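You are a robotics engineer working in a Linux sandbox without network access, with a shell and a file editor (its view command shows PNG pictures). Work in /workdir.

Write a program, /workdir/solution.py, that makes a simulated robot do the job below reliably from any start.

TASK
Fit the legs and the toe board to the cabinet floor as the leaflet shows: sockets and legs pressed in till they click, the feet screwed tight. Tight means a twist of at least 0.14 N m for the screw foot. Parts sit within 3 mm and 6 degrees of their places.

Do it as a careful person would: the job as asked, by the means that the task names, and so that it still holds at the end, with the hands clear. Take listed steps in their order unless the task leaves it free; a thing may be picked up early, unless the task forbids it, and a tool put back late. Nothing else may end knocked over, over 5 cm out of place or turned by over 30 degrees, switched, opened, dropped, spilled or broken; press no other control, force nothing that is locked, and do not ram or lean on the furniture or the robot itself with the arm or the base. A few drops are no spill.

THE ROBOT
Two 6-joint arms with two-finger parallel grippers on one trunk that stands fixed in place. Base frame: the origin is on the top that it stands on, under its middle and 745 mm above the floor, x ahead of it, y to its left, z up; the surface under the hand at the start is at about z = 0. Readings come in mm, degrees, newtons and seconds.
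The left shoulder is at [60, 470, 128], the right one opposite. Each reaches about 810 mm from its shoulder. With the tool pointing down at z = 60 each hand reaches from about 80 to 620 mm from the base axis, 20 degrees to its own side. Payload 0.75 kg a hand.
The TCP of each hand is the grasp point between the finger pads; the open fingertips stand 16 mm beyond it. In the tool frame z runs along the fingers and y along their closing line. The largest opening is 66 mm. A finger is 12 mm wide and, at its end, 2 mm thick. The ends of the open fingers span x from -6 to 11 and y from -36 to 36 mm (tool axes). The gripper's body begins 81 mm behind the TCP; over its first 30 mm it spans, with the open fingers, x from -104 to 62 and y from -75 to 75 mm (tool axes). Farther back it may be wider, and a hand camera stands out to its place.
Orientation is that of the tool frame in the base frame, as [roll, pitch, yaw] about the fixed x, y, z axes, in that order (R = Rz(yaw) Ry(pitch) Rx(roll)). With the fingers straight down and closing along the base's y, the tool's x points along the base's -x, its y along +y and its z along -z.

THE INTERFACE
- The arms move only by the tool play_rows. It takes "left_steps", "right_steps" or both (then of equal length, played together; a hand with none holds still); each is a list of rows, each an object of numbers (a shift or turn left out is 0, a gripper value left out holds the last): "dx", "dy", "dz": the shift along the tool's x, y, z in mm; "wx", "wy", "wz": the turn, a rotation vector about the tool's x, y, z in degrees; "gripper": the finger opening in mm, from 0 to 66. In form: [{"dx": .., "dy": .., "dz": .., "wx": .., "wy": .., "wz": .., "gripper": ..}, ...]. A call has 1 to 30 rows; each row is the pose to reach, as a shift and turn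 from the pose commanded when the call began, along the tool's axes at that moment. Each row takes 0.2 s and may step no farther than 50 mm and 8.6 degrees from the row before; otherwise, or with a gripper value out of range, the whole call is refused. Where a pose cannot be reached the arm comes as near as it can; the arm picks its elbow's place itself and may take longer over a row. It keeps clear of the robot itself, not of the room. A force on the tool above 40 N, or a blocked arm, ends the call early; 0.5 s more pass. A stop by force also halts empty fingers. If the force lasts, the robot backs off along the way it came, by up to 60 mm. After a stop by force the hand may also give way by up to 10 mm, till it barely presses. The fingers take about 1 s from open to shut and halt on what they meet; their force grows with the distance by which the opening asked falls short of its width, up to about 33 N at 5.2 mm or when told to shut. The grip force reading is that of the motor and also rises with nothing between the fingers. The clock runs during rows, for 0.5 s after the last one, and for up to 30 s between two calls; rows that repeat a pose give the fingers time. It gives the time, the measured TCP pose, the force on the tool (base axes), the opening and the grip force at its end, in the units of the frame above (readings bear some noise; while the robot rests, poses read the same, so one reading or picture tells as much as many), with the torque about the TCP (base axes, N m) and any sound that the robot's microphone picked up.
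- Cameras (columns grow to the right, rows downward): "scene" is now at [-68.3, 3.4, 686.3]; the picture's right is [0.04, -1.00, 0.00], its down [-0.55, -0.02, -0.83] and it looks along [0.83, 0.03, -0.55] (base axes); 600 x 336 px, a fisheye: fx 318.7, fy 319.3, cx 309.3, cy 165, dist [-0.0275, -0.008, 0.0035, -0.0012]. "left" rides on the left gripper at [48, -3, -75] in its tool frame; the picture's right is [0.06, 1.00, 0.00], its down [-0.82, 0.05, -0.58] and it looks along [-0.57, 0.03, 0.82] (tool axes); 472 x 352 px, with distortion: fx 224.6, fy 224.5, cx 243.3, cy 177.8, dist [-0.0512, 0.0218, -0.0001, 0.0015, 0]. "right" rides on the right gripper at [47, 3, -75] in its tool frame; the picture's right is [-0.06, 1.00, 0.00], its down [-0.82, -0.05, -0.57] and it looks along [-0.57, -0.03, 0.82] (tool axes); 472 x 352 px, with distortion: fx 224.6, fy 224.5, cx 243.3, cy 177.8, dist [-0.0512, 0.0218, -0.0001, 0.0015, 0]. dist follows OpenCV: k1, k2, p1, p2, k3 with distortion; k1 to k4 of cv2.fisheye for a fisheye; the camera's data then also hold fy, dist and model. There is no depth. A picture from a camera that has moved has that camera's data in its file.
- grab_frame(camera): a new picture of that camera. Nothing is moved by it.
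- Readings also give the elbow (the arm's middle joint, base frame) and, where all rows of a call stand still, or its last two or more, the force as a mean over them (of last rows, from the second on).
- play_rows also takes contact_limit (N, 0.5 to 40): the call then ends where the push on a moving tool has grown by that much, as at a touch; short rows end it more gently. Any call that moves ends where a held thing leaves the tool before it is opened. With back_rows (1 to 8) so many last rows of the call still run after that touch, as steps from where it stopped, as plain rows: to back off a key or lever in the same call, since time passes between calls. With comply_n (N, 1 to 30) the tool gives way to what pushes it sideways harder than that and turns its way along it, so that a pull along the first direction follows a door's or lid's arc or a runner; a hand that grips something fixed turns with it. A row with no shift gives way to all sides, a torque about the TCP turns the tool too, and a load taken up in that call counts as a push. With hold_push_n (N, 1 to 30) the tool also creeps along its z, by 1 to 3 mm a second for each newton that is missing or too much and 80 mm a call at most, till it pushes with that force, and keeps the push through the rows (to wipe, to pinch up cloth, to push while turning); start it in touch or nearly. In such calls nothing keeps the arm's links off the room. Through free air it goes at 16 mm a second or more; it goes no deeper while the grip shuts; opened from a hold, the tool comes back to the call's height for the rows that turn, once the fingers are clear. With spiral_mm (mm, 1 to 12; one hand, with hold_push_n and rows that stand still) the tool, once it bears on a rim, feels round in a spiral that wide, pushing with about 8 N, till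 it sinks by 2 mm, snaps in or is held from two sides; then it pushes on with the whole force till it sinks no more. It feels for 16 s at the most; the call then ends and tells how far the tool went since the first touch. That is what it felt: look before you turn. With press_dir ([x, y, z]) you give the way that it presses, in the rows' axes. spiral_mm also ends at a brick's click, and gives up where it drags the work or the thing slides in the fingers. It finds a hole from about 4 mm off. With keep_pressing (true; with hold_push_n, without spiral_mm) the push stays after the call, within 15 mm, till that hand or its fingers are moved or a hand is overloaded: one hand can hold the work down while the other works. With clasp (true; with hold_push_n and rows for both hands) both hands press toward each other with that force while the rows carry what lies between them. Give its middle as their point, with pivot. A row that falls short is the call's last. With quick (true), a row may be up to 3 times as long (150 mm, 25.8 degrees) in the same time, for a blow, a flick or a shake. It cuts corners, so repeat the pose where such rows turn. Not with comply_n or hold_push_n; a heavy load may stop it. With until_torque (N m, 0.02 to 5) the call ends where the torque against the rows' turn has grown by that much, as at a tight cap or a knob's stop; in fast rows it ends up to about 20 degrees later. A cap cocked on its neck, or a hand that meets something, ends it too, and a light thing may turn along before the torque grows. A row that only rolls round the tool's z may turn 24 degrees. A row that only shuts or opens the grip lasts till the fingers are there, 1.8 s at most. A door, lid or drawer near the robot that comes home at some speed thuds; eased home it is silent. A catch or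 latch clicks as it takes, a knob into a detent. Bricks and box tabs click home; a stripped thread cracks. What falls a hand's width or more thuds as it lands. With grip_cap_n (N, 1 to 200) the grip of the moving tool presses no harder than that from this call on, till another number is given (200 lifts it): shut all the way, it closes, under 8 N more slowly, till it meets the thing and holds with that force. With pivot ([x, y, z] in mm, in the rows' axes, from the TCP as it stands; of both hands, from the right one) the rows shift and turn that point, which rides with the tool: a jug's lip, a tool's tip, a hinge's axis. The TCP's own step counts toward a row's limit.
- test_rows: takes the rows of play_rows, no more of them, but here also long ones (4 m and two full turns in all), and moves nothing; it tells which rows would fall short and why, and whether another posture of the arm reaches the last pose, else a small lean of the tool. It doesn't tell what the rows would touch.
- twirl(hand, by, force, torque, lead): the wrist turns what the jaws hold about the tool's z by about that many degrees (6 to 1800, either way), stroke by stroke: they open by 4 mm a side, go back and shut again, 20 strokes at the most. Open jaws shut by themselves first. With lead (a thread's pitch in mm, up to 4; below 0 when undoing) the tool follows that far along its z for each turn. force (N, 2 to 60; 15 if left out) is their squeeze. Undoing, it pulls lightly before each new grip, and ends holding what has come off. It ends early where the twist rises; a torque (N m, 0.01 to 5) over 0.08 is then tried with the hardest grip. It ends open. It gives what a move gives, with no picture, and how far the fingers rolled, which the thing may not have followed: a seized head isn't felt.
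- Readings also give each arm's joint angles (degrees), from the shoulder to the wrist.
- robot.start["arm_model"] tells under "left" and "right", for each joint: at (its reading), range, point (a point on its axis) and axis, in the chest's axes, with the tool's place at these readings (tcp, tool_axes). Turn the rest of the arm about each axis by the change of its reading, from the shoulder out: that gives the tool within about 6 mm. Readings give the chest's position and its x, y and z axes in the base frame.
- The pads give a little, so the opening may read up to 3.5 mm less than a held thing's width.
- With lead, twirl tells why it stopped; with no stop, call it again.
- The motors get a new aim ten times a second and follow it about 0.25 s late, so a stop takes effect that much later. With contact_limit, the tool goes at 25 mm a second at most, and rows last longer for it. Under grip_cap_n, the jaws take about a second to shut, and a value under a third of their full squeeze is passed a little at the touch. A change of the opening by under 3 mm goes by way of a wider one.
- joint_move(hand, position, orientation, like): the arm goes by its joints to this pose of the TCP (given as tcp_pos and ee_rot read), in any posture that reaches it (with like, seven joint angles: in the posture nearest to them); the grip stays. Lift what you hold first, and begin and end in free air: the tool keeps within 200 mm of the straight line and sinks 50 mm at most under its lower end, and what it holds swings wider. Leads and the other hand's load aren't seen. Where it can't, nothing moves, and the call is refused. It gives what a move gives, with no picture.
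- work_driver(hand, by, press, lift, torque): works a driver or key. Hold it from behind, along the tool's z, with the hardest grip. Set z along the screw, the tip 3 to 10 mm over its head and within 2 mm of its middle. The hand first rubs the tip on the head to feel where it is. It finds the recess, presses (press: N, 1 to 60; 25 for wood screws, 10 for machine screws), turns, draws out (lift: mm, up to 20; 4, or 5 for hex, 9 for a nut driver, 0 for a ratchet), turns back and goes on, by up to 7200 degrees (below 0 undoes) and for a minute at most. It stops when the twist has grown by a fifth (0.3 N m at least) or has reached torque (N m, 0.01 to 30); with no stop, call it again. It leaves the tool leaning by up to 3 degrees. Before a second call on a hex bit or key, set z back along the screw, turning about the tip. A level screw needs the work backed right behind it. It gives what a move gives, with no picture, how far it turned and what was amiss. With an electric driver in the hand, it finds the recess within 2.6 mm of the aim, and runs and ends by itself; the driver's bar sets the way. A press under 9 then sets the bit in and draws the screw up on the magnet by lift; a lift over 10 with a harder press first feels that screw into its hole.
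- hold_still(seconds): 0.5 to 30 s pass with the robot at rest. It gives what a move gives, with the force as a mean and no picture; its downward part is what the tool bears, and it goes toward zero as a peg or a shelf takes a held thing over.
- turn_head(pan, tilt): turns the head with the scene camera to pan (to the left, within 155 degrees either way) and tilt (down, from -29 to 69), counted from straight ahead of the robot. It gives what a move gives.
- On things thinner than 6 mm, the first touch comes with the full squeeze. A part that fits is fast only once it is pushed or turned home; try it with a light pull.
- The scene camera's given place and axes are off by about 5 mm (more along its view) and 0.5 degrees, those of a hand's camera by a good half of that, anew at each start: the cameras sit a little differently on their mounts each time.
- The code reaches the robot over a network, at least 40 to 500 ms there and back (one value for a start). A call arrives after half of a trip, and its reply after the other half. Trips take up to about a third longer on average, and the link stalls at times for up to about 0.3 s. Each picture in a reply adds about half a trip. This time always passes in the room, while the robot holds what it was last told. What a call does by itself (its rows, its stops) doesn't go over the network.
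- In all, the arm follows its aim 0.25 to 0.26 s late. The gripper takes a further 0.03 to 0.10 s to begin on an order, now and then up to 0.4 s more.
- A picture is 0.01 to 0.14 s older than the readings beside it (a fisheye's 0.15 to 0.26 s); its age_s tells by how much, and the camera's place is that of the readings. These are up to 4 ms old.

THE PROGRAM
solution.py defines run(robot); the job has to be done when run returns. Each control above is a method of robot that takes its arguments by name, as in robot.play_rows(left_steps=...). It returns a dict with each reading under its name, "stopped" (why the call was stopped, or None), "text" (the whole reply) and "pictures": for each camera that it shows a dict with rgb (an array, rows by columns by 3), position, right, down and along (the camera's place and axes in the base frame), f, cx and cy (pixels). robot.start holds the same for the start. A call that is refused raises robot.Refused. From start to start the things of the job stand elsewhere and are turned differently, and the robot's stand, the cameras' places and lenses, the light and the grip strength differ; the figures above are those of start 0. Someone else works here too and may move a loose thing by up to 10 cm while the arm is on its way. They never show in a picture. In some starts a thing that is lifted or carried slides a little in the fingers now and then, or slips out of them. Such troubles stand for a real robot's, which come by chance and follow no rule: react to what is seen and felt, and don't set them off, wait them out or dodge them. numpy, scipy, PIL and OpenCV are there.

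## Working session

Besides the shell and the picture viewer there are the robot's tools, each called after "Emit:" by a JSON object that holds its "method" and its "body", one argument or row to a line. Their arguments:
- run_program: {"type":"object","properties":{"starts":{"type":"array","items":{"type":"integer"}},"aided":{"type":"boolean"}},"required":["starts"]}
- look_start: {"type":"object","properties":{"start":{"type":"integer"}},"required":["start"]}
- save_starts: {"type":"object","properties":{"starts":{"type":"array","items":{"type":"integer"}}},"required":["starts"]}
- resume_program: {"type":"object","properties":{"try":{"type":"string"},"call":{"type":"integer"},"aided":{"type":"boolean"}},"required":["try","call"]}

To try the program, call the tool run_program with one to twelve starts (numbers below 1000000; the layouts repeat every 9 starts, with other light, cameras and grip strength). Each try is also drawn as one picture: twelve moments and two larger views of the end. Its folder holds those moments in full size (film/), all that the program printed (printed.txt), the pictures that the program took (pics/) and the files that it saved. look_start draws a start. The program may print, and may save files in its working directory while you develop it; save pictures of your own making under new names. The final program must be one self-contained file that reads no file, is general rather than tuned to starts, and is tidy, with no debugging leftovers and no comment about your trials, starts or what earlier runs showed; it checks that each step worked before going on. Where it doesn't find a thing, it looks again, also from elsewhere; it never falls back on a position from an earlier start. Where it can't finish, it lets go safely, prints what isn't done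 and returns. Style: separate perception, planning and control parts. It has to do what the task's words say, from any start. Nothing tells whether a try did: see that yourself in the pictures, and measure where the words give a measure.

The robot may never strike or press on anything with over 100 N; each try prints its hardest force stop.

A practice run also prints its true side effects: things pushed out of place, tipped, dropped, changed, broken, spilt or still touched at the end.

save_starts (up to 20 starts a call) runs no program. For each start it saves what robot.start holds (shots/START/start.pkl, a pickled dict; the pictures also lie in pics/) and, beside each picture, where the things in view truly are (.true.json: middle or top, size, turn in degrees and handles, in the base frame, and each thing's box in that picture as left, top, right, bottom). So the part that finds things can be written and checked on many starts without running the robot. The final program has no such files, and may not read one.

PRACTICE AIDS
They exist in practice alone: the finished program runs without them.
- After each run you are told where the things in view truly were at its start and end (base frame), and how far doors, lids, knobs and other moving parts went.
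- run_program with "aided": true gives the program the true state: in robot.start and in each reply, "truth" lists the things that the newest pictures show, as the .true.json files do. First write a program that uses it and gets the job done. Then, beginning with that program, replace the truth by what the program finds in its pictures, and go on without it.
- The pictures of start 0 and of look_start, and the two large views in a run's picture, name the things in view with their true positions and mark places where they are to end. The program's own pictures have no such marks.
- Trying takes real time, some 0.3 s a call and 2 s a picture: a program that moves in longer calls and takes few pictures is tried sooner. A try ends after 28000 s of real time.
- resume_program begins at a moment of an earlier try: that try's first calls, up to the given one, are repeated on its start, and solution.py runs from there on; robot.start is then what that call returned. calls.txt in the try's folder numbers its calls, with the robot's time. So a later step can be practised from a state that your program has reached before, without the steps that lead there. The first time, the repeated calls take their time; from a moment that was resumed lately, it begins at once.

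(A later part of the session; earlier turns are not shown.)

```bash
cd /workdir; cat src/f_kin.py src/h_arm.py
```

```text
# ======================================================================================
# Planning: an arm's kinematics, as read and as the hand camera shows them to be
# ======================================================================================

JOINTS = [0, 1, 3, 4, 5, 6]
LEVER = np.array([1, 1, 1, 200, 200, 200.0])  # weighs turns against shifts


def dot(a, b):
    return (a * b).sum(-1)


def mix(a, b, angle):
    return a * np.cos(angle)[..., None] + b * np.sin(angle)[..., None]


class Chain:
    """Waist, shoulder, elbow and a ball wrist. Joint angles and poses may come in arrays.

    errors holds the joints' offsets, a twist of the tool and a twist of the shoulder; cov is their covariance.
    """

    FIRST_DOUBT = np.r_[np.radians([1.5, 0.7, 0.7, 3.5, 3.5, 3.5]), spread(3.5, 1.0), spread(8, 0.6)]
    DRIFT = np.r_[np.zeros(6), spread(0.2, 0.12), spread(0.5, 0.0)]

    def __init__(self, start, hand):
        model = start["arm_model"][hand]
        shoulder, elbow, wrist = np.array(model["point"])[[1, 3, 5]]
        self.shoulder = shoulder + start["chest position"]
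        self.upper, self.fore, self.reach = np.linalg.norm([elbow - shoulder, wrist - elbow, model["tcp"] - wrist], axis=1)
        self.bend = math.radians(model["at"][3]) - math.acos(unit(elbow - shoulder) @ unit(wrist - elbow))
        self.errors, self.cov = np.zeros(18), np.diag(self.FIRST_DOUBT ** 2)

    def links(self, q):
        """The tool's pose as the robot reads it, and each joint's point and axis."""
        waist, lift, fold, twist, pitch, roll = np.moveaxis(q, -1, 0)
        out, side = mix(AHEAD, LEFT, -waist), mix(LEFT, AHEAD, waist)
        fore, under = mix(UP, out, lift + fold), mix(out, -UP, lift + fold)
        elbow = self.shoulder + self.upper * mix(UP, out, lift + self.bend)
        wrist = elbow + self.fore * fore
        hinge = mix(side, under, twist)
        z = mix(fore, mix(under, -side, twist), pitch)
        y = mix(hinge, np.cross(hinge, z), roll)
        T = np.zeros(z.shape[:-1] + (4, 4))
        T[..., :3, :], T[..., 3, 3] = np.stack([np.cross(y, z), y, z, wrist + self.reach * z], -1), 1
        points = np.broadcast_arrays(self.shoulder, self.shoulder, elbow, wrist, wrist, wrist)
        return T, np.stack(points, -2), np.stack(np.broadcast_arrays(-UP, side, side, -fore, hinge, -z), -2)

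    def jacobian(self, q):
        T, points, axes = self.links(q)
        return T, np.vstack([np.cross(axes, T[:3, 3] - points).T, axes.T])

    def ends(self):
        base = nudged(pose(self.shoulder), self.errors[12:]) @ pose(-self.shoulder)
        return base, nudged(np.eye(4), self.errors[6:12])

    def tool(self, q):
        """Where the tool truly is at the joint readings q."""
        base, tip = self.ends()
        return base @ self.links(q + self.errors[:6])[0] @ tip

    def solve(self, T):
        """The joint readings, elbow up, at which the tool truly is at T; NaN where it is out of reach."""
        base, tip = self.ends()
        T = inverse(base) @ T @ inverse(tip)
        y, z = T[..., :3, 1], T[..., :3, 2]
        wrist = T[..., :3, 3] - self.reach * z - self.shoulder
        span, waist = np.linalg.norm(wrist, axis=-1), -np.arctan2(wrist[..., 1], wrist[..., 0])
        with np.errstate(invalid="ignore"):
            fold = self.bend + np.arccos((span ** 2 - self.upper ** 2 - self.fore ** 2) / (2 * self.upper * self.fore))
            rise = np.arccos((span ** 2 + self.upper ** 2 - self.fore ** 2) / (2 * self.upper * span))
        lift = np.arccos(wrist[..., 2] / span) - rise - self.bend
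        out, side = mix(AHEAD, LEFT, -waist), mix(LEFT, AHEAD, waist)
        fore, under = mix(UP, out, lift + fold), mix(out, -UP, lift + fold)
        twist, pitch = np.arctan2(-dot(z, side), dot(z, under)), np.arccos(np.clip(dot(z, fore), -1, 1))
        hinge = mix(side, under, twist)
        roll = np.arctan2(dot(y, np.cross(hinge, z)), dot(y, hinge))
        return np.stack([waist, lift, fold, twist, pitch, roll], -1) - self.errors[:6]

    def skeleton(self, q):
        """True places of the shoulder, the upper arm's knee, the elbow and the wrist."""
        q = q + self.errors[:6]
        points = self.links(q)[1][..., :4, :].copy()
        points[..., 1, :] += self.upper * math.cos(self.bend) * mix(UP, mix(AHEAD, LEFT, -q[..., 0]), q[..., 1])
        return apply(self.ends()[0], points)

    def slopes(self, q):
        T, J = self.jacobian(q + self.errors[:6])
        base = np.eye(6)
        base[:3, 3:] = np.cross(np.eye(3), T[:3, 3] - self.shoulder).T
        return np.hstack([J, np.kron(np.eye(2), T[:3, :3]), base])

    def tool_cov(self, q):
        H = self.slopes(q)
        return H @ self.cov @ H.T

    def drift(self, distance):
        self.cov += np.diag(self.DRIFT ** 2) * np.clip(distance / 150, 0.1, 1.0)

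    def learn(self, q, T, cov):
        """Takes in a fitted tool pose with its covariance; the fit began from tool(q) and tool_cov(q)."""
        before = self.tool_cov(q)
        gain = self.cov @ self.slopes(q).T @ np.linalg.inv(before)
        for _ in range(3):
            self.errors += gain @ gap(T, self.tool(q))
        self.cov -= gain @ (before - cov) @ gain.T

    def weight_torques(self, q):
        """About what gravity asks of each joint, in N m."""
        T, points, axes = self.links(q)
        elbow, wrist = points[2], points[4]
        middles = np.array([(self.shoulder + elbow) / 2, (2 * elbow + wrist) / 3, (elbow + 5 * wrist) / 6, T[:3, 3] - 115 * T[:3, 2]])
        masses = np.array([0.58, 0.36, 0.29, 0.65]) * (np.array([2, 3, 4, 6]) > np.arange(6)[:, None])
        arms = (masses[..., None] * (middles - points[:, None])).sum(1)
        return dot(np.cross(arms, -9.81e-3 * UP), axes)




# ======================================================================================
# Control: one arm
# ======================================================================================

EMPTY = 4.0  # shut fingers that read less hold nothing


class Arm:
    """Moves an arm to true poses. aim holds the commanded joint angles, which lead the read ones (q) by sag and friction.

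    load is the part in the fingers, hold its pose in the tool's frame, and spread their opening when last open.
    """

    SAG = np.radians([0.22, 0.2, 0.22, 0.9, 0.45, 5.0])  # per N m
    PLAY = np.radians([0.085, 0.115, 0.1, 0.13, 0.18, 0.08])
    PLAY_UNDER_LOAD = np.radians([0, 0.1, 0.08, 0, 0, 0])  # per N m

    def __init__(self, robot, hand):
        self.robot, self.hand = robot, hand
        self.chain = Chain(robot.start, hand)
        self.signs = np.ones(6) if hand == "left" else np.array([-1, 1, 1, -1, 1, -1])
        self.load, self.hold, self.sounds = None, None, []
        self.take(robot.start)
        self.aim, self.in_step = self.q.copy(), False
        self.bias, self.heading = np.zeros((2, 6)), np.zeros(6, int)
        self.camera = View(robot.start["pictures"][hand])
        self.read_mount = self.mount = self.camera.T = inverse(self.read_pose) @ self.camera.T
        mask_fingers(self.camera, self.mount, OPEN)
        self.seen_at, self.spread = None, OPEN

    @property
    def T(self):
        return self.chain.tool(self.q)

    def take(self, reply):
        hand = self.hand
        self.opening, self.stopped = reply[hand + "_grip_width"], reply.get("stopped")
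        self.force, self.moment = np.array(reply[hand + "_wrist_force"]), np.array(reply[hand + "_moment"])
        angles = Rotation.from_euler("xyz", reply[hand + "_ee_rot"], degrees=True)
        self.read_pose = pose(reply[hand + "_tcp_pos"], angles.as_matrix())
        self.q = self.sharpened(self.signs * np.radians(reply[hand + "_joint angles"])[JOINTS], self.read_pose)
        if reply.get("heard"):
            self.sounds.append(str(reply["heard"]))
        if self.load is not None:
            self.load.T = self.T @ self.hold

    def heard(self, *words):
        return any(word in sound for word in words for sound in self.sounds)

    def sharpened(self, q, T):
        """The rounded joint readings q, brought into line with the read pose T."""
        now, J = self.chain.jacobian(q)
        J = J * LEVER[:, None]
        return q + np.linalg.solve(J.T @ J + 900 * np.eye(6), J.T @ (gap(T, now) * LEVER))

    def lag(self, q, heading):
        """Reading minus command for joints that come to rest at q; heading is 1 for those that rose, else 0."""
        load = self.chain.weight_torques(q)
        play = self.PLAY + self.PLAY_UNDER_LOAD * np.abs(load)
        return self.SAG * load + (1 - 2 * heading) * play + self.bias[heading, np.arange(6)]

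    def yielding(self, q, force):
        """How much the commands must lead the readings for the tool to push with a force."""
        return self.SAG * (self.chain.jacobian(q)[1][:3].T @ force) / 1000

    def paced(self, aims):
        """The commands, with more between them wherever a row would be too long."""
        rows, waiting = [self.aim], list(aims)[::-1]
        while waiting:
            step = gap(self.chain.links(waiting[-1])[0], self.chain.links(rows[-1])[0])
            if np.linalg.norm(step[:3]) > 46 or np.linalg.norm(step[3:]) > math.radians(8.3):
                waiting.append((rows[-1] + waiting[-1]) / 2)
            else:
                rows.append(waiting.pop())
        return rows[1:]

    def send(self, aims, grip=None, **options):
        """Plays commanded joint angles as rows. A stop that was not asked for is a trouble, as is a load that is gone."""
        aims, self.spread = self.paced(aims), grip or self.spread
        for first in range(0, len(aims), 30):
            origin, rows = inverse(self.chain.links(self.aim)[0]), []
            for aim in aims[first:first + 30]:
                step = origin @ self.chain.links(aim)[0]
                values = np.r_[step[:3, 3], np.degrees(rot_log(step[:3, :3]))].round(4).tolist()
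                rows.append(dict(zip(("dx", "dy", "dz", "wx", "wy", "wz"), values)))
                if grip is not None:
                    rows[-1]["gripper"] = float(grip)
            try:
                self.take(self.robot.play_rows(**{self.hand + "_steps": rows}, **options))
            except self.robot.Refused as refusal:
                self.in_step = False
                raise Trouble(f"the {self.hand} arm refused a move: {refusal}") from None
            self.aim = aims[first + len(rows) - 1].copy()
            if self.stopped:
                self.aim, self.in_step = self.q.copy(), False
                if "until_torque" in options and "torque" in self.stopped:
                    return
                raise Trouble(f"the {self.hand} arm {self.stopped}")
            if self.load is not None and self.opening < EMPTY:
                raise Trouble(f"the {self.load.kind} has slipped out of the {self.hand} hand")

    def ease_to(self, aim, rows=3):
        self.send([*np.linspace(self.aim, aim, rows + 1)[1:], aim])

    def follow(self, path, grip=None, rest=1, force=None, **options):
        """Takes the joints through the readings in path, pushing with a force. In free air it learns how they lag."""
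        aims, expected = [self.aim], self.q
        for q in path:
            moving = np.abs(q - expected) > 3e-4
            self.heading = np.where(moving, q > expected, self.heading).astype(int)
            aim = q - self.lag(q, self.heading)
            aims.append(np.where(moving, aim, aims[-1]) if force is None else aim + self.yielding(q, force))
            expected = np.where(moving, q, expected)
        far = np.abs(path[-1] - self.q) > 0.02
        self.send(aims[1:] + aims[-1:] * rest, grip, **options)
        if force is None and rest and self.in_step:
            self.bias[self.heading, np.arange(6)] += 0.15 * far * np.clip(self.q - path[-1], -0.01, 0.01)

    def postures(self, poses):
        path = self.chain.solve(np.array(poses))
        if not np.isfinite(path).all():
            raise Trouble(f"the {self.hand} arm cannot reach {poses[-1][:3, 3].round()}")
        return path

    def line(self, start, goal, stride):
        twist = gap(goal, start)
        count = 1 + int(max(np.linalg.norm(twist[:3]), 230 * np.linalg.norm(twist[3:])) / stride)
        return list(self.postures([nudged(start, twist * (i + 1) / count) for i in range(count)]))

    def glide(self, goal, stride=10.0, **options):
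        self.follow(self.line(self.T, goal, stride), **options)

    def settle(self, goal, across, height, point=PAD, tries=4):
        """Corrects the arm till a point of the tool is near enough to where it is at the goal."""
        for _ in range(tries):
            miss = apply(goal, point) - apply(self.T, point)
            if np.hypot(*miss[:2]) < across and abs(miss[2]) < height:
                break
            if miss[2] > height:
                above = shifted(goal, 7 * UP)
                self.follow(self.line(self.T, above, 6) + self.line(above, shifted(goal, 0.5 * UP), 3))
            else:
                miss[2] *= miss[2] < -height / 2
                J = self.chain.jacobian(self.q)[1]
                self.ease_to(self.aim + np.linalg.solve(J.T @ (J * LEVER[:, None] ** 2) + 400 * np.eye(6), J[:3].T @ miss), 1)

    def bear(self, goal, push, rows=3):
        """Commands the tool down to the goal, and beyond by as much as makes it push with so many newtons."""
        q, deeper = self.postures([goal, shifted(goal, -5 * UP)])
        self.heading = (deeper > q).astype(int)
        lag = self.lag(q, self.heading)
        lag[[0, 3, 5]] = (self.SAG * self.chain.weight_torques(q))[[0, 3, 5]]
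        self.ease_to(q - lag + self.yielding(q, -push * UP), rows)

    def relax(self):
        """Takes all push off the tool."""
        self.ease_to(self.q - self.SAG * self.chain.weight_torques(self.q))

    def shut(self):
        self.send([self.aim] * 2, 0)

    def open(self):
        self.load = None
        self.send([self.aim] * 2, self.spread)

    def resync(self):
        """In free air, commands the pose where the arm rests, so that the command is known again after a stop."""
        T, like = self.chain.links(self.q)[0], np.insert(np.degrees(self.q * self.signs), 2, 0.0)
        angles = Rotation.from_matrix(T[:3, :3]).as_euler("xyz", degrees=True)
        self.aim = self.q.copy()
        try:
            self.take(self.robot.joint_move(hand=self.hand, position=T[:3, 3].tolist(), orientation=angles.tolist(),
                                            like=like.tolist()))
            self.in_step = not self.stopped
        except self.robot.Refused:
            self.in_step = False

    def picture(self):
        """A picture of the hand camera, placed where the kinematics put it."""
        view = View(self.robot.grab_frame(camera=self.hand)["pictures"][self.hand])
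        self.q = self.sharpened(self.q, view.T @ inverse(self.read_mount))
        view.T = self.T @ self.mount
        mask_fingers(view, self.mount, self.opening)
        return view

    def set_mount(self, mount):
        """Takes a better mount of the camera, and keeps the camera where it was known to be."""
        tip = self.chain.ends()[1] @ self.mount @ inverse(mount)
        self.chain.errors[6:12], self.mount = gap(tip, np.eye(4)), mount

    def look(self, scene, free=(), draws=1000):
        """Fits a new picture to the landmarks and the free things. A good fit also corrects the kinematics."""
        view, T = self.picture(), self.T
        self.chain.drift(1e3 if self.seen_at is None else np.linalg.norm(gap(T, self.seen_at) * LEVER))
        self.seen_at = T
        wanted = scene.landmarks() + list(free)
        fit = Fit(view, scene.things(), self.chain.tool_cov(self.q), free, wanted, T[:3, 3]).solve(draws)
        if fit.support() > 0.4:
            self.chain.learn(self.q, view.T @ inverse(self.mount), fit.cov[:6, :6])
        return fit
```

```bash
cd /workdir; cat src/g_plan.py
```

```text
# ======================================================================================
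# Planning: what goes where, how to hold it, and which way to move
# ======================================================================================

PAD = np.array([3.5, 0, 10.0])  # the middle of the finger pads, in tool axes
DOWNWARD = np.diag([-1.0, 1, -1])
OPEN = 66.0
# Balls along the upper arm, its knee and the forearm: (link, share of its length, radius).
LINK_BALLS = ([(0, share, 16) for share in np.arange(0.25, 0.9, 0.05)] + [(1, 0, 35), (1, 1, 35)]
              + [(2, share, 35) for share in np.arange(1, 8) / 7])


class Handling(typing.NamedTuple):
    pinch: float    # height of the pads over the part's origin
    under: float    # the same where the fingers come from below
    opening: float  # of the fingers that go round it
    rise: float     # how far the hand goes straight up from a grasp
    seat: float     # height of the origin over the panel when it is put in
    entry: float    # how much higher it is when it first touches
    tip: float      # height over the origin of what touches first
    host: str       # what it goes into


HANDLING = {
    "socket": Handling(15.5, 2, OPEN, 32, 0, PEG, -PEG, "panel"),
    "leg": Handling(45, 30, 54, 42, SOCKET_FLOOR, SOCKET_HEIGHT - SOCKET_FLOOR, 0, "socket"),
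    "clip": Handling(9, 1, 62, 30, SOCKET_HEIGHT, 46, 0, "leg"),
    "foot": Handling(7.5, 1.5, 64, 34, 83, 8, -STEM, "leg"),
    "board": Handling(62, 18, 40, 40, SOCKET_HEIGHT + CHANNEL_FLOOR, RING - CHANNEL_FLOOR, 0, "clip"),
}
TIGHT_SEAT, PITCH, TURNS = 74.5, 3.0, 3.0
HOVER = 12.0
NEAR_HOLES = (0, 1)
PLACES = {"socket": (2, 0, 3, 1), "leg": (3, 1, 2, 0), "clip": NEAR_HOLES, "foot": (3, 1, 2, 0), "board": (0,)}
WORK_AREA = ((-260, -560), (210, 530))  # round the panel, in its axes
# A clip that is stood on its channel tips over onto its ring.
TIPPING = {"clip": turned(np.eye(4), attitude(RESTS["clip"][0]), np.array([-34, 0, -CHANNEL_DROP]))}


class Scene:
    """What is known to be where. fitted holds the parts that are in, by kind and hole; trace is where one was lost."""

    def __init__(self):
        self.jig, self.easels, self.parts, self.fitted, self.trace = [], [], [], {}, None

    @property
    def frame(self):
        return self.jig[0].T

    def things(self, *left_out):
        return [thing for thing in self.jig + self.easels + self.parts if thing not in left_out]

    def landmarks(self):
        return self.jig + list(self.fitted.values())

    def loose(self):
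        return [part for part in self.parts if part not in self.fitted.values()]

    def free(self):
        """The loose parts that are not half in a seat either."""
        return [part for part in self.loose()
                if not any(half_in(part, seat) for kind, seat in self.vacancies() if kind == part.kind)]

    def missing(self):
        lacking = {kind: len(holes) - sum(part.kind == kind for part in self.parts) for kind, holes in PLACES.items()}
        return {kind: count for kind, count in lacking.items() if count > 0}

    def forget(self, part):
        self.parts, self.trace = [other for other in self.parts if other is not part], part.middle
        self.fitted = {place: other for place, other in self.fitted.items() if other is not part}

    def hosts(self, kind, hole):
        """The parts that a part goes into or over; None for those that are not in yet."""
        holes = NEAR_HOLES if kind == "board" else [hole]
        return [self.fitted.get((HANDLING[kind].host, hole)) for hole in holes if kind != "socket"]

    def seat(self, kind, hole):
        x, y = HOLES[hole]
        if kind == "board":
            x, y = x + CHANNEL_X, 0
        return self.frame @ pose((x, y, HANDLING[kind].seat))

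    def vacancies(self):
        """Kinds and poses of the seats that are ready to take a part."""
        return [(kind, self.seat(kind, hole)) for kind, holes in PLACES.items() for hole in holes
                if (kind, hole) not in self.fitted and all(self.hosts(kind, hole))]

    def work_area(self):
        corners = apply(self.frame, [(*xy, 0) for xy in itertools.product(*zip(*WORK_AREA))])[:, :2]
        return corners.min(0), corners.max(0)

    def hiding_places(self):
        """Points all over the work area, beginning where a part was last lost."""
        grid = np.array(list(itertools.product(*(np.arange(a + 70, b, 150) for a, b in zip(*self.work_area())))))
        near = self.frame[:2, 3] if self.trace is None else self.trace[:2]
        grid = np.vstack([near, grid[np.argsort(np.linalg.norm(grid - near, axis=1))]])
        return list(np.c_[grid, np.full(len(grid), self.frame[2, 3])])


def half_in(part, seat):
    """Whether a part has entered a seat, however far."""
    x, y, z = apply(inverse(seat), part.p)
    return math.hypot(x, y / 8 if part.kind == "board" else y) < 7 and z < HANDLING[part.kind].entry - 2 and lean_of(part.T) < 0.3


def turn_to(part, seat):
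    """The least turn about the vertical that sets a part the way of its seat."""
    return 0.0 if part.kind in ROUND else wrap(yaw_of(seat) - yaw_of(part.T), 2 * math.pi / len(twins(part.kind)))


def lined_up(target, hosts):
    """A part's pose at its seat, shifted to where the mouths of its hosts truly are."""
    if len(hosts) == 2:
        left, right = (apply(inverse(target), apply(host.T, (CHANNEL_X, 0, RING))) for host in hosts)
        return target @ pose(((left[0] + right[0]) / 2, 0, 0), rot_z(math.atan((right[0] - left[0]) / (left[1] - right[1]))))
    for host in hosts:
        target = shifted(target, (apply(host.T, host.shape.high[2] * UP) - target[:3, 3]) * [1, 1, 0])
    return target


def leaning(point, azimuth, tilt):
    """The tool's pose with its pads at a point, the fingers tilted from straight down toward an azimuth."""
    return pose(point, rot_z(azimuth) @ rot([0, -tilt, 0]) @ DOWNWARD) @ pose(-PAD)


def twins(kind):
    """The turns that leave a part as it was."""
    count = 36 if kind in ROUND else 2 if kind == "board" else 1
    return np.array([pose(R=rot_z(2 * math.pi * i / count)) for i in range(count)])


def grasps(kind):
    """Tool poses in the part's frame, one of each family of twins."""
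    azimuths = {"clip": [a + b for a in (0, 180) for b in range(-40, 41, 10)], "board": [90]}.get(kind, [0])
    handling, tilts = HANDLING[kind], np.radians(np.arange(-150, 151, 6))
    found = [leaning((handling.pinch if abs(tilt) < 1.6 else handling.under) * UP, azimuth, tilt)
             for azimuth in np.radians(azimuths) for tilt in tilts]
    if kind == "clip":  # one that lies on its side is taken by the wall of its ring
        found += [pose((0, 0, RING / 2), rot([side, 0, 0])) @ leaning(17 * UP, azimuth, tilt)
                  for side in (-math.pi / 2, math.pi / 2) for azimuth in (0, math.pi) for tilt in tilts[np.abs(tilts) < 1.4]]
    return np.array(found)


def hand_balls(opening):
    """Middles, in tool axes, and radii of balls that outline the hand."""
    sections = [(16, -1.5, 8.4, 0, 2, -3), (4, -6, 11, 1, 7, 0), (-8, -10, 13, 2.5, 12, 0), (-21, -15, 16, 4, 18, 0),
                (-40, -22, 26, 6, 30, 0), (-60, -29, 26, 7, 36, 0)]
    balls = [(x, side * (opening / 2 + y), z, radius) for z, back, front, inner, outer, radius in sections
             for x in (back, front) for y in (inner, outer) for side in (1, -1)]
    balls += [(x, y, -81, 2) for x in np.linspace(-104, 62, 6) for y in np.linspace(-75, 75, 5)]
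    balls += [(x, y, -111, 2) for x in (-104, 62) for y in (-75, 0, 75)]
    balls = np.array(balls + [(50, 0, -77, 15), (0, 0, -145, 45)], float)
    return balls[:, :3], balls[:, 3]


def arm_balls(chain, q, opening, load=()):
    """Middles and radii of balls that outline the arm, the hand and a load given as points in tool axes."""
    middles, radii = hand_balls(opening)
    middles, T, joints = np.vstack([middles, *load]), chain.tool(q), chain.skeleton(q)
    hand = middles @ T[..., :3, :3].swapaxes(-1, -2) + T[..., None, :3, 3]
    links = [joints[..., i, :] + share * (joints[..., i + 1, :] - joints[..., i, :]) for i, share, _ in LINK_BALLS]
    radii = np.r_[radii, np.zeros(len(middles) - len(radii)), [radius for _, _, radius in LINK_BALLS]]
    return np.concatenate([hand, np.stack(links, -2)], -2), radii


def clearance(middles, radii, things, enough=30.0):
    """The least distance, up to enough, from each set of balls to the things."""
    points, radii = middles.reshape(-1, 3), np.broadcast_to(radii, middles.shape[:-1]).ravel()
    room = np.full(len(points), enough)
    for thing in things:
        skin = thing.skin
        near = np.flatnonzero(points[:, 2] - radii < skin[:, 2].max() + enough)
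        excess = np.maximum(skin.min(0) - points[near], points[near] - skin.max(0)).max(1)
        near = near[excess - radii[near] < enough]
        room[near] = np.minimum(room[near], thing.distance(points[near]) - radii[near])
    return room.reshape(middles.shape[:-1]).min(-1)


def ramp(value, least, ample):
    """A cost that is infinite below least (or for NaN), 1 there, and 0 from ample on."""
    return np.where(value >= least, (np.maximum(ample - value, 0) / (ample - least)) ** 2, np.inf)


def strain(chain, q):
    """How awkward postures are: near a stretched elbow, a straight wrist or the end of a joint's range."""
    _, lift, fold, twist, pitch, roll = np.moveaxis(np.degrees(q), -1, 0)
    return (ramp(fold - math.degrees(chain.bend), 20, 38) + ramp(pitch, 19, 34) + ramp(-pitch, -118, -100)
            + ramp(-lift, -66, -58) + ramp(-np.abs(twist), -130, -10) + ramp(-np.abs(roll), -165, -20))


def effort(chain, tools, opening, things, rise=0.0):
    """The cost of bringing the tool to each pose from straight above; infinite where it cannot be done."""
    heights = np.linspace(0, rise, 3 if rise else 1)
    q = chain.solve(np.stack([pose(h * UP) @ tools for h in heights], -3))
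    cost = strain(chain, q).mean(-1) + 0.6 * (1 + tools[..., 2, 2])
    possible = np.isfinite(cost)
    if possible.any():
        cost[possible] += 1.5 * ramp(clearance(*arm_balls(chain, q[possible], opening), things).min(-1), 4, 20)
    return cost


class Move(typing.NamedTuple):
    """One arm takes a part with the tool at grasp, in the part's frame, and brings it to the pose target."""
    cost: float
    hand: str
    part: Thing
    grasp: np.ndarray
    target: np.ndarray
    last: bool


class Planner:
    """Chooses hands, grasps and ways. cameras holds for each hand a view that is placed in the tool's frame."""

    REGRASP = 3.0  # the cost of setting a part down on the way

    def __init__(self, scene, chains, cameras):
        self.scene, self.chains, self.cameras = scene, chains, cameras

    def costs(self, hand, part, T, choice, seated=False):
        """For the part at T, the cost of each grasp of a choice (rows) on each of the part's twins (columns)."""
        handling = HANDLING[part.kind]
        tools = T @ twins(part.kind)[None] @ choice[:, None]
        level = (np.abs(tools[..., 2, 1]) < 0.5) & (tools[..., 2, 2] < -0.25)
        cost = np.full(level.shape, np.inf)
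        things = self.scene.things(part) + [Thing(part.kind, part.shape, T)]
        rise = handling.entry + HOVER if seated else handling.rise
        cost[level] = effort(self.chains[hand], tools[level], handling.opening, things, rise)
        return cost + 10 * tools[..., 2, 1] ** 2

    def stopovers(self, part, lying=False):
        """Poses in which the part can be set down on the panel, between the arms."""
        rests = [rest for rest in RESTS[part.kind] if 45 < abs(rest[0]) < 135] if lying else [(0, 0)]
        yaws = range(0, 360, 45) if lying else [0] if part.kind in ROUND else (-15, 0, 15, 30)
        others, poses = [thing for thing in self.scene.parts if thing is not part], []
        for x, y in ((-70, 0), (-60, -35), (-60, 35), (-15, 0), (-5, -50), (-5, 50), (35, 0)):
            for rest, yaw in itertools.product(rests, yaws):
                R = attitude(rest, math.radians(yaw))
                T = self.scene.frame @ pose((x, y, stand_height(part.kind, R)), R)
                if clearance(apply(T, part.shape.skin), 0, others) > 15:
                    poses.append(T)
        return [] if lying and part.kind == "board" else poses

    def first_move(self, parts, seat):
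        """The first move of the cheapest way to bring one of the parts to the seat, or None."""
        model, choice, turns = parts[0], grasps(parts[0].kind), twins(parts[0].kind)

        def weighed(part, T, seated=False):
            return part, T, {hand: self.costs(hand, part, T, choice, seated) for hand in self.chains}

        def best_move(sources, targets):
            moves = []
            for (part, _, here), (rest, (_, T, there)), hand in itertools.product(sources, targets, self.chains):
                cost = here[hand].min(1) + there[hand].min(1) + rest
                i = cost.argmin()
                take, leave = turns[here[hand][i].argmin()], turns[there[hand][i].argmin()]
                moves.append(Move(cost[i], hand, part, take @ choice[i], T @ leave @ inverse(take), rest == 0))
            return min(moves, key=lambda move: move.cost)

        sources, targets = [weighed(part, part.T) for part in parts], [(0, weighed(model, seat, True))]
        move = best_move(sources, targets)
        for lying, ample in ((False, self.REGRASP + 1.5), (True, 1e9), (False, 1e9)):
            if move.cost > (1e9 if model.kind == "board" else ample):
                further = []
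                for T in self.stopovers(model, lying):
                    put = weighed(model, T)
                    left = weighed(model, T @ TIPPING[model.kind]) if model.kind in TIPPING and not lying else put
                    further.append((best_move([left], targets).cost + self.REGRASP, put))
                targets += further
                move = best_move(sources, targets)
        return move if np.isfinite(move.cost) else None

    def next_move(self, kind, seat):
        """The first move toward filling a seat. Parts that lie on the panel are in the way, so they go first."""
        parts = [part for part in self.scene.free() if part.kind == kind]
        for group in ([part for part in parts if self.scene.jig[0].distance(part.skin).min() < 4], parts):
            move = self.first_move(group, seat) if group else None
            if move:
                return move
        raise Trouble(f"no {kind} can be brought to its place")

    def nudge(self, part, seat):
        """The move that brings a part that has entered its seat home, or as far round as one grip allows."""
        choice = grasps(part.kind)
        for share in (1, 0.5, 0.25, 0):
            target = pose((*seat[:2, 3], min(seat[2, 3], part.p[2])), rot_z(yaw_of(part.T) + share * turn_to(part, seat)))
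            moves = []
            for hand in self.chains:
                cost = self.costs(hand, part, part.T, choice) + self.costs(hand, part, target, choice)
                i, j = np.unravel_index(cost.argmin(), cost.shape)
                moves.append(Move(cost[i, j], hand, part, twins(part.kind)[j] @ choice[i], target, True))
            move = min(moves, key=lambda move: move.cost)
            if np.isfinite(move.cost):
                return move
        raise Trouble(f"no hand can grip the {part.kind} in its seat")

    def resting_place(self, hand, part, grasp):
        """The pose in which a held part is best set down."""
        for lying in (False, True):
            found = [(self.costs(hand, part, T, grasp[None])[0], T) for T in self.stopovers(part, lying)]
            cost, T = min(found, key=lambda option: option[0].min(), default=(np.full(1, np.inf), None))
            if np.isfinite(cost.min()):
                return T @ twins(part.kind)[cost.argmin()]
        raise Trouble(f"there is no place to set the {part.kind} down")

    def viewpoints(self, points, subject=None, idle=()):
        """Hands and tool poses that show the points to a hand camera: the best first, each from another side."""
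        middle, others, found = points.mean(0), self.scene.things(subject), []
        tools = np.array([leaning(middle, azimuth, tilt) @ pose(PAD - np.array(place))
                          for place in ((5, 0, 85), (-15, 0, 140), (-70, 0, 150))
                          for tilt in np.radians([0, 16, 32, 48]) for azimuth in np.radians(np.arange(0, 360, 30))])
        for hand, camera in self.cameras.items():
            costs = effort(self.chains[hand], tools, OPEN, self.scene.things()) + (hand in idle)
            for cost, tool in zip(costs[np.isfinite(costs)], tools[np.isfinite(costs)]):
                eye = apply(tool, camera.T[:3, 3])
                distances = np.linalg.norm(points - eye, axis=1)
                shown = camera.shows(camera.project(apply(inverse(tool), points)), 12)
                shown &= cast(others, eye, unit(points - eye))[0] > distances - 3
                found.append((cost + 7 * (1 - shown.mean()) + distances.mean() / 120, unit(eye - middle), hand, tool))
        chosen = []
        for _, side, hand, tool in sorted(found, key=lambda view: view[0]):
            if all(side @ other < 0.93 for other, _, _ in chosen):
                chosen.append((side, hand, tool))
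        return [(hand, tool) for _, hand, tool in chosen]

    def route(self, hand, start, goal, opening, things, load=(), lowest=0.0):
        """Joint readings from start to the tool pose goal: up by the shoulder as far as needed, across and down."""
        chain = self.chains[hand]
        ends = np.array([start, chain.solve(goal)])
        if not np.isfinite(ends).all():
            raise Trouble(f"the {hand} arm cannot reach {goal[:3, 3].round()}")
        places, routes = chain.tool(ends)[:, :3, 3], []
        for height in (0, 90, 110, 130, 150, 175, 200, 240, 290, 350):
            raised = ends.copy()
            raised[:, 1] -= np.maximum(max(height, lowest) - places[:, 2], 0) / np.hypot(*(places - chain.shoulder)[:, :2].T)
            path = spaced(chain, [ends[0], *raised, ends[1]], 12)
            room = clearance(*arm_balls(chain, path, opening, load), things)
            gone = 12 * np.arange(len(path))
            wanted = np.minimum(22, np.minimum(room[0] + 0.15 * gone, room[-1] + 0.15 * gone[::-1]) - 2)
            routes.append(((room - wanted).min(), room.min() - min(room[0], 3), [*raised, ends[1]]))
            if routes[-1][0] >= 0:
                break
        _, spare, corners = max(routes, key=lambda route: min(route[0], 0))
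        if spare < -1:
            raise Trouble(f"no clear way for the {hand} arm to {goal[:3, 3].round()}")
        return spaced(chain, [start, *corners], 30)

    def strokes(self, part, T):
        """The best way to turn a round part at T about its axis: the hand, its tilt and its range of azimuths."""
        azimuths, tilts = np.radians(np.arange(-180, 181, 5)), np.radians(np.arange(0, 67, 6))
        handling, ways = HANDLING[part.kind], []
        for hand, chain in self.chains.items():
            point = apply(T, handling.pinch * UP)
            toward = math.atan2(*(point - chain.shoulder)[1::-1])
            tools = np.array([[leaning(point, toward + azimuth, tilt) for azimuth in azimuths] for tilt in tilts])
            cost = effort(chain, tools, handling.opening, self.scene.things(part), 10)
            for tilt, costs in zip(tilts, cost):
                for fine, run in itertools.groupby(zip(azimuths, costs), key=lambda step: step[1] < 2.6):
                    run = np.array(list(run))
                    if fine and len(run) > 4:
                        worth = (run[-1, 0] - run[0, 0]) / (1 + 0.3 * run[:, 1].mean())
                        ways.append((worth, hand, tilt, toward + run[-1, 0], toward + run[0, 0]))
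        if not ways:
            raise Trouble(f"no hand can turn the {part.kind}")
        return max(ways)[1:]


def spaced(chain, corners, stride):
    """Postures along straight joint moves between the corners, the tool about a stride from one to the next."""
    path = []
    for a, b in zip(corners, corners[1:]):
        step = gap(chain.tool(b), chain.tool(a))
        length = max(np.linalg.norm(step[:3]), 260 * np.linalg.norm(step[3:]), 150 * np.abs(b - a).max())
        path += list(np.linspace(a, b, 1 + math.ceil(length / stride - 0.01))[1:])
    return np.array(path or corners[-1:])
```

```bash
cd /workdir; cat src/i_skills.py
```

```text
# ======================================================================================
# Control: moving about and looking
# ======================================================================================

EASEL_AREA = ((100, -500), (400, 500))
LOOSENESS = {"socket": spread(0.6, (1, 1, 0)), "leg": spread(0.6, (1.2, 1.2, 0)), "clip": spread(0.8, (1, 1, 2))}


class Scout:
    """Moves the arms through free air, and keeps the scene up to date with the cameras."""

    def __init__(self, robot):
        self.robot, self.scene, self.parked, self.searches = robot, Scene(), set(), 0
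        self.arms = {hand: Arm(robot, hand) for hand in ("right", "left")}
        self.planner = Planner(self.scene, {hand: arm.chain for hand, arm in self.arms.items()},
                               {hand: arm.camera for hand, arm in self.arms.items()})

    # ----- free moves -----

    def go(self, arm, goal, opening=None, lowest=0.0):
        if not arm.in_step:
            arm.resync()
        load = [] if arm.load is None else [apply(arm.hold, arm.load.shape.skin)]
        width = arm.opening if opening is None else max(opening, arm.opening)
        path = self.planner.route(arm.hand, arm.q, goal, width, self.scene.things(arm.load), load, lowest)
        self.parked.discard(arm.hand)
        last = np.linspace(path[-2] if len(path) > 1 else arm.q, path[-1], 3)[1:]
        arm.follow([*path[:-1], *last], opening, rest=2)

    def park(self, arm, lowest=0.0):
        if arm.hand not in self.parked:
            azimuth = math.radians(15) * np.sign(arm.chain.shoulder[1])
            point = arm.chain.shoulder * [1, 1, 0] + rot_z(azimuth) @ [340, 0, 240]
            self.go(arm, leaning(point, azimuth, math.radians(15)), lowest=lowest)
            self.parked.add(arm.hand)

    def use(self, hand):
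        """The arm of that hand, with the other one out of its way."""
        for other in self.arms.values():
            if other.hand != hand:
                self.park(other)
        return self.arms[hand]

    # ----- looking with the head -----

    def head_view(self, pan, tilt):
        self.robot.turn_head(pan=float(pan), tilt=float(np.clip(tilt, -29, 69)))
        self.robot.hold_still(seconds=0.5)
        view = View(self.robot.grab_frame(camera="scene")["pictures"]["scene"])
        for arm in self.arms.values():
            middles, radii = arm_balls(arm.chain, arm.q, arm.opening)
            view.hide(np.vstack([middles, arm.chain.shoulder - 60 * UP]), np.r_[radii + 20, 120])
        return view

    def glance(self, pan=0.0, tilt=0.0):
        """Finds the easel in a head picture and drops the loose parts that are gone. Gives a finder for the picture."""
        scene = self.scene
        toward = scene.frame[:3, 3] - self.robot.start["pictures"]["scene"]["position"]
        view = self.head_view(math.degrees(math.atan2(toward[1], toward[0])) + pan,
                              math.degrees(math.atan2(-toward[2], np.hypot(*toward[:2]))) + 7 + tilt)
        Fit(view, scene.things(), np.diag(spread(10, 0.8) ** 2), wanted=scene.landmarks()).solve(2000)
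        finder = Finder(view, scene.jig, list(scene.fitted.values()))
        for easel in finder.find({"easel": 1}, EASEL_AREA):
            if all(easel.support > 0.9 * other.support for other in scene.easels):
                scene.easels = [easel]
        scene.parts = list(scene.fitted.values()) + finder.confirmed(scene.loose())
        return finder

    def survey(self):
        """Finds the jig, the leaflet's easel and the parts that stand as supplied."""
        scene = self.scene
        for arm in self.arms.values():
            self.park(arm, lowest=310)
        views = (self.head_view(pan, tilt) for tilt in (55, 40) for pan in (0, 30, -30))
        frame = next((T for T in map(find_panel, views) if T is not None), None)
        if frame is None:
            raise Trouble("the panel is not to be seen")
        scene.jig = jig_at(frame)
        for pan, tilt in ((0, 0), (12, 6), (-12, -6)):
            if scene.missing() or not any(easel.support > 0.6 for easel in scene.easels):
                finder = self.glance(pan, tilt)
                scene.parts += finder.find(scene.missing(), scene.work_area())

    def take_stock(self):
        """Checks the loose things from the head, and searches with the hands for those that are missing."""
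        scene = self.scene
        for arm in self.arms.values():
            self.park(arm, lowest=170)
        finder = self.glance()
        spare = {kind: count + 1 for kind, count in scene.missing().items()}
        hints = [thing.middle for thing in finder.find(spare, scene.work_area(), scene.vacancies())]
        for place in hints + scene.hiding_places():
            if scene.missing():
                self.examine(place)
        self.searches += 1

    # ----- looking with a hand -----

    def calibrate(self, hand):
        """Shows the hand camera the jig from several sides, to learn where the fingers truly are."""
        arm, side = self.use(hand), np.sign(self.arms[hand].chain.shoulder[1])
        tour = [((-100, 230, 170), -15, 0), ((-80, 140, 140), 45, 8), ((10, 150, 130), -30, 32), ((-40, 50, 110), 10, 42),
                ((-60, 260, 150), 20, 15), ((40, 230, 140), 0, 30), ((-90, 180, 150), -40, 5)]
        views = []
        for point, azimuth, tilt in tour:
            point = apply(self.scene.frame, np.multiply(point, [1, side, 1]))
            azimuth = math.atan2(*(point - arm.chain.shoulder)[1::-1]) + side * math.radians(azimuth)
            goal = leaning(point, azimuth, math.radians(tilt))
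            if len(views) < 4 and np.isfinite(effort(arm.chain, goal[None], OPEN, self.scene.things())[0]):
                self.go(arm, goal, OPEN, lowest=0 if views else 220)
                fit = arm.look(self.scene, draws=4000)
                if fit.support() > 0.4:
                    views.append((fit.view, arm.opening))
                    arm.set_mount(fit_mount(views, arm.read_mount))
        if len(views) < 3:
            raise Trouble(f"the {hand} hand's camera does not recognise the jig")

    def examine(self, place):
        """Looks closely for the missing parts round a place, in each search from another side."""
        scene = self.scene
        ring = place + np.array([rot_z(angle) @ (40 * AHEAD + 10 * UP) for angle in np.arange(0, 6.2, 0.5)])
        views = self.planner.viewpoints(ring, idle=self.parked)[:3]
        if views:
            hand, tool = views[self.searches % len(views)]
            self.go(self.use(hand), tool, OPEN, lowest=130)
            view = self.arms[hand].look(scene).view
            finder = Finder(view, scene.jig, scene.easels + scene.parts)
            for part in finder.find(scene.missing(), (place[:2] - 100, place[:2] + 100), scene.vacancies()):
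                second_opinion(Fit(view, finder.things, wanted=[part]).solve(), part, spread(4, 8), ())
                if part.support > SEEN + 0.05:
                    part.doubt = spread(2.5, 3)
                    scene.parts.append(part)

    def spot(self, arm, part, doubt=None, starts=()):
        """Refits a part that the fingers do not hold, if need be from other starts. Tells whether it was seen."""
        before, part.doubt = part.T, part.doubt if doubt is None else doubt
        second_opinion(arm.look(self.scene, [part], 1500), part, 2.5 * part.doubt, [before, *starts])
        if part.support > SEEN:
            part.doubt = np.minimum(part.doubt, spread(1.5, 2))
        else:
            part.T = before
        return part.support > SEEN

    def expect(self, arm, part, doubt=None):
        """Refits a part. One that is loose and is not seen is given up for lost."""
        if not self.spot(arm, part, doubt) and part in self.scene.loose():
            self.scene.forget(part)
            raise Trouble(f"the {part.kind} is not to be seen at {part.p.round()}")

    def inspect(self, arm, hosts=()):
        """Refits the part in the fingers, together with those it is to go into. Tells whether it was seen."""
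        part = arm.load
        part.T, part.doubt = arm.T @ arm.hold, spread(1.5, 2.5)
        for host in hosts:
            host.doubt = LOOSENESS[host.kind]
        fit = arm.look(self.scene, [part, *hosts])
        slid = [arm.T @ turned(arm.hold, rot(angle * LEFT), PAD) for angle in np.arange(-0.6, 0.7, 0.2)]
        second_opinion(fit, part, spread(4, 5), slid)
        if part.support > SEEN:
            arm.hold = inverse(arm.T) @ part.T
        return part.support > SEEN

    def regard(self, part):
        """Goes where a hand camera has a good view of a fitted part, and refits it."""
        doubt = spread((1.5, 4 if part.kind == "board" else 1.5, 1.5), (1.5, 1.5, 0 if part.kind in ROUND else 4))
        turns = np.radians(np.arange(15, 360, 15)) if part.kind == "clip" else []
        for hand, tool in self.planner.viewpoints(part.skin, part, self.parked)[:3]:
            self.go(self.use(hand), tool, OPEN)
            if self.spot(self.arms[hand], part, doubt, [part.T @ pose(R=rot_z(turn)) for turn in turns]):
                if part.support > 0.5:
                    return
        if part.support <= SEEN:
            raise Trouble(f"the {part.kind} is not to be seen in its place")


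# ======================================================================================
# Control: carrying, putting in and screwing
# ======================================================================================

CLICKING = ("socket", "leg")
FOOT_WIDTH = 46.0
TIGHTENING = 0.16                  # N m; the arm's stop takes effect late, so the foot gets more
PUSH = 22.0                        # N on a foot while it is tightened, or its leg would turn along too early
LAST_BIT, OVERTURN = 1.2, 3.6      # before and beyond the thread's expected end
SLANT = math.radians(14)           # of the board as it enters the channels


class Worker(Scout):
    """The skills of the hands. Each checks its outcome and raises Trouble if that is wrong."""

    # ----- taking and letting go -----

    def take_hold(self, move):
        """Goes over a part, finds it and grips it. Gives the arm."""
        arm, part, handling = self.use(move.hand), move.part, HANDLING[move.part.kind]
        for _ in range(3):
            expected = part.p.copy()
            self.go(arm, shifted(part.T @ move.grasp, handling.rise * UP), handling.opening)
            self.expect(arm, part)
            if np.linalg.norm(part.p - expected) < 7:
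                break
        goal = part.T @ move.grasp
        arm.glide(shifted(goal, 2 * UP))
        arm.settle(goal, 1.3, 1.8)
        hold = inverse(arm.T) @ part.T
        arm.shut()
        if arm.opening < EMPTY:
            raise Trouble(f"the fingers missed the {part.kind}")
        hold[1, 3] -= apply(hold @ move.grasp, PAD)[1]
        arm.load, arm.hold, arm.sounds = part, hold, []
        return arm

    def pick(self, move):
        arm = self.take_hold(move)
        arm.glide(shifted(arm.T, HANDLING[move.part.kind].rise * UP), 8, rest=0)
        return arm

    def release(self, arm):
        rise = HANDLING[arm.load.kind].rise
        arm.relax()
        T = arm.T
        arm.open()
        arm.glide(shifted(T, rise * UP), rest=2)

    def put_down(self, arm, target):
        """Sets the held part on a flat top."""
        part = arm.load
        self.go(arm, shifted(target, HOVER * UP) @ inverse(arm.hold))
        self.inspect(arm)
        goal = target @ inverse(arm.hold)
        arm.glide(shifted(goal, 4 * UP), 5)
        arm.bear(shifted(goal, -1.0 * UP), 1.0, 4)
        if part.p[2] > target[2, 3] + 1.5:
            arm.bear(shifted(goal, -2.0 * UP), 3.0)
        rest = shifted(target, (part.p - target[:3, 3]) * [1, 1, 0])
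        self.release(arm)
        part.T = rest @ TIPPING[part.kind] if part.kind in TIPPING and rest[2, 2] > 0.99 else rest
        self.expect(arm, part, resting_doubt(part.kind, part.T, 3))

    def free_hand(self, arm):
        """Sets down what a hand still holds, and draws the hand up, open."""
        part = arm.load
        if part is not None and arm.opening < EMPTY:
            self.scene.forget(part)
        elif part in self.scene.free():
            with contextlib.suppress(Trouble):
                arm.glide(shifted(arm.T, 15 * UP))
            with contextlib.suppress(Trouble):
                self.put_down(arm, self.planner.resting_place(arm.hand, part, inverse(arm.hold)))
            if arm.load is not None:
                depth = next((d for d in range(0, 400, 2) if clearance(part.skin - d * UP, 0, self.scene.things(part)) < 2), 0)
                with contextlib.suppress(Trouble):
                    arm.glide(shifted(arm.T, -depth * UP), 6)
                self.scene.forget(part)
        if arm.opening < arm.spread - 3:
            arm.load = None
            arm.relax()
            arm.open()
        with contextlib.suppress(Trouble):
            arm.glide(shifted(arm.T, 35 * UP))

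    def free_hands(self):
        for arm in self.arms.values():
            if arm.hand not in self.parked:
                self.free_hand(arm)

    # ----- putting in -----

    def hover(self, arm, T, hosts):
        self.go(arm, T @ inverse(arm.hold))
        if not self.inspect(arm, hosts):
            raise Trouble(f"the {arm.load.kind} is not to be seen in the fingers")

    def feel_in(self, arm, target, hosts):
        """Brings the held part over its seat and lowers it, a little to each side in turn, till it enters."""
        part, handling = arm.load, HANDLING[arm.load.kind]
        toward = rot_z(math.atan2(*(target[:3, 3] - arm.chain.shoulder)[1::-1]))
        for attempt, offset in enumerate([(0, 0)] * 3 + [(1.5, 0), (-1.5, 0), (0, 1.5), (0, -1.5), (2.8, 0), (-2.8, 0)]):
            if attempt in (0, 2, 5):
                self.hover(arm, shifted(target, (handling.entry + HOVER) * UP), hosts)
            goal = shifted(lined_up(target, hosts), toward @ [*offset, 0]) @ inverse(arm.hold)
            ready = shifted(goal, (handling.entry + 3) * UP)
            arm.glide(ready, 5)
            arm.settle(ready, 0.9, 2.0, apply(arm.hold, handling.tip * UP))
            arm.bear(shifted(goal, (handling.entry - 6) * UP), 2, 4)
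            if part.p[2] - target[2, 3] < handling.entry - 1.8:
                return
            arm.glide(shifted(ready, 6 * UP), 5, rest=0)
        raise Trouble(f"the {part.kind} does not go in")

    def hook_in(self, arm, target, hosts):
        """Sets the board aslant into both channels, draws it against their outer walls and rights it there."""
        part, entry, axes = arm.load, HANDLING["board"].entry, self.scene.frame[:3, :3]

        def at(slant, across, height):
            mouth = shifted(lined_up(target, hosts), entry * UP)
            return shifted(turned(mouth, rot(-slant * axes[:, 1]), mouth[:3, 3]), axes @ [across, 0, height])

        for offset in (0, 0, 2, -2):
            self.hover(arm, at(SLANT, 3.5, HOVER), hosts)
            ready = at(SLANT, 3.5 + offset, 5) @ inverse(arm.hold)
            arm.glide(ready, 5)
            arm.settle(ready, 1.0, 2.0, arm.hold[:3, 3])
            for share, across, height in ((1, 3.5, -2), (1, -1.5, -4), (0.5, -1, -7), (0, 0, -12)):
                arm.bear(at(share * SLANT, across + share * offset, height) @ inverse(arm.hold), 1)
            if part.p[2] - target[2, 3] < entry - 8:
                return
            arm.glide(at(0, 0, HOVER) @ inverse(arm.hold), 5)
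        raise Trouble("the board does not go in")

    def steer(self, arm, target):
        """Turns and shifts a held part that has entered its seat till it is right over the target."""
        start = arm.T @ arm.hold
        twist = gap(target, start) * [1, 1, 0, 1, 1, 1]
        count = 2 + int(np.linalg.norm(twist[3:]) / 0.08)
        poses = [nudged(start, twist * (i + 1) / count) @ inverse(arm.hold) for i in range(count)]
        arm.follow(arm.postures(poses), force=np.zeros(3))

    def press(self, arm, goal):
        """Presses the held part down, harder and harder till it clicks. Tells whether it did."""
        trim = np.zeros(3)
        for push in (3, 8, 14, 20, 26, 31, 34):
            clicked = arm.heard("snap", "click")
            arm.bear(shifted(goal, trim), push)
            trim -= (apply(arm.T, PAD) - apply(goal, PAD)) * [0.8, 0.8, 0]
            if clicked:
                break
        return arm.heard("snap", "click")

    def lower(self, arm, goal):
        """Slides the held part down to the goal."""
        trim, depth = np.zeros(3), max((arm.T - goal)[2, 3], 0)
        for height in np.linspace(depth, 0, 2 + int(depth / 14))[1:]:
            arm.bear(shifted(goal, trim + height * UP), 1.0)
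            trim -= (apply(arm.T, PAD) - apply(goal, PAD)) * [0.5, 0.5, 0]
        for push in (3, 6, 12):
            if (arm.T - goal)[2, 3] > 2.5:
                arm.bear(shifted(goal, trim), push)

    def bring_home(self, arm, target, hole):
        """Pushes a held part that has entered its seat to the target, lets go and looks at it."""
        part, scene, goal = arm.load, self.scene, target @ inverse(arm.hold)
        if part.kind not in CLICKING:
            self.lower(arm, goal)
        elif self.press(arm, goal):
            scene.fitted[part.kind, hole] = part
        self.release(arm)
        part.T = pose((*target[:2, 3], max(target[2, 3], part.p[2] - 2)), target[:3, :3])
        self.expect(arm, part, spread(1.5, (1.5, 1.5, 0 if part.kind in ROUND else 4)))
        if part in scene.loose() and part.p[2] - target[2, 3] > (1.8 if part.kind in CLICKING else 3):
            raise Trouble(f"the {part.kind} stands too high")
        scene.fitted[part.kind, hole] = part

    def put_in(self, arm, target, hole):
        kind = arm.load.kind
        hosts = self.scene.hosts(kind, hole)
        if kind == "board":
            self.hook_in(arm, target, hosts)
            target = lined_up(target, hosts)
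        else:
            self.feel_in(arm, target, hosts)
        self.bring_home(arm, target, hole)

    def reseat(self, part, seat, hole):
        """Grips a part that has entered its seat, and brings it home."""
        move = self.planner.nudge(part, seat)
        arm = self.take_hold(move)
        self.steer(arm, move.target)
        self.bring_home(arm, move.target, hole)

    # ----- screwing -----

    def sweep(self, arm, centre, tilt, start, end, sink=0.0, step=7.8, **options):
        """Swings the tool round an upright axis through the centre, from one azimuth to another."""
        shares = np.linspace(0, 1, 2 + int(abs(end - start) / math.radians(step)))[1:]
        poses = [leaning(centre - sink * share * UP, start + (end - start) * share, tilt) for share in shares]
        arm.follow(arm.postures(poses), **options)

    def stroke(self, arm, centre, tilt, start, end, push):
        """Grips the foot at the centre, turns it and opens again. Gives the angle turned and whether it got tight."""
        arm.settle(leaning(centre, start, tilt), 2.0, 2.5, tries=3)
        arm.shut()
        if abs(arm.opening - FOOT_WIDTH) > 5:
            raise Trouble(f"the fingers shut to {arm.opening:.0f} mm on the foot")
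        if push:
            arm.bear(leaning(centre, start, tilt), push)
        before, options = arm.T, {"step": 4, "until_torque": TIGHTENING} if push else {}
        self.sweep(arm, centre, tilt, start, end, PITCH * (start - end) / (2 * math.pi), force=-push * UP, **options)
        tight = bool(arm.stopped)
        angle = start - end + wrap(end - start - gap(arm.T, before)[5])
        if tight:
            arm.bear(leaning(centre, start - angle, tilt), push)
        if push:
            arm.relax()
        arm.open()
        return angle, tight

    def screw(self, foot, seat):
        """Turns a foot down in strokes, and on till its twist has been felt three times running."""
        hand, tilt, start, end = self.planner.strokes(foot, seat)
        arm, handling = self.use(hand), HANDLING["foot"]
        down = shifted(seat, (TIGHT_SEAT - handling.seat) * UP)
        heights = [shifted(down, turns * PITCH * UP) for turns in range(4)]

        def centre():
            return apply(down, (PITCH * max(left, 0) / (2 * math.pi) + handling.pinch) * UP)

        self.go(arm, leaning(apply(seat, (handling.pinch + 22) * UP), start, tilt), handling.opening)
        if not self.spot(arm, foot, spread(2, (1.5, 1.5, 0)), heights):
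            self.scene.forget(foot)
            raise Trouble("the foot is not to be seen on its leg")
        left = 2 * math.pi * np.clip((foot.p - down[:3, 3])[2] / PITCH + 0.4, 0.2, TURNS)
        arm.glide(leaning(centre(), start, tilt), 6)
        azimuth, felt = start, 0
        while left > -OVERTURN and not (left < 0 and felt >= 3):
            free = left > LAST_BIT + 0.2
            span = min(start - end, left - LAST_BIT if free else 1.75)
            first = (start + end + span) / 2
            self.sweep(arm, centre(), tilt, azimuth, first)
            angle, tight = self.stroke(arm, centre(), tilt, first, first - span, 0 if free else PUSH)
            azimuth, left, felt = first - angle, left - max(angle, 0.1), felt + 1 if tight else 0
        arm.glide(shifted(arm.T, 25 * UP), rest=2)
        foot.T = down
        if not self.spot(arm, foot, spread(2, (1.5, 1.5, 0)), heights) or foot.p[2] > down[2, 3] + 2:
            raise Trouble("the foot is not seen to be down on its leg")
        if not felt:
            raise Trouble("the foot is not felt to be tight")
```

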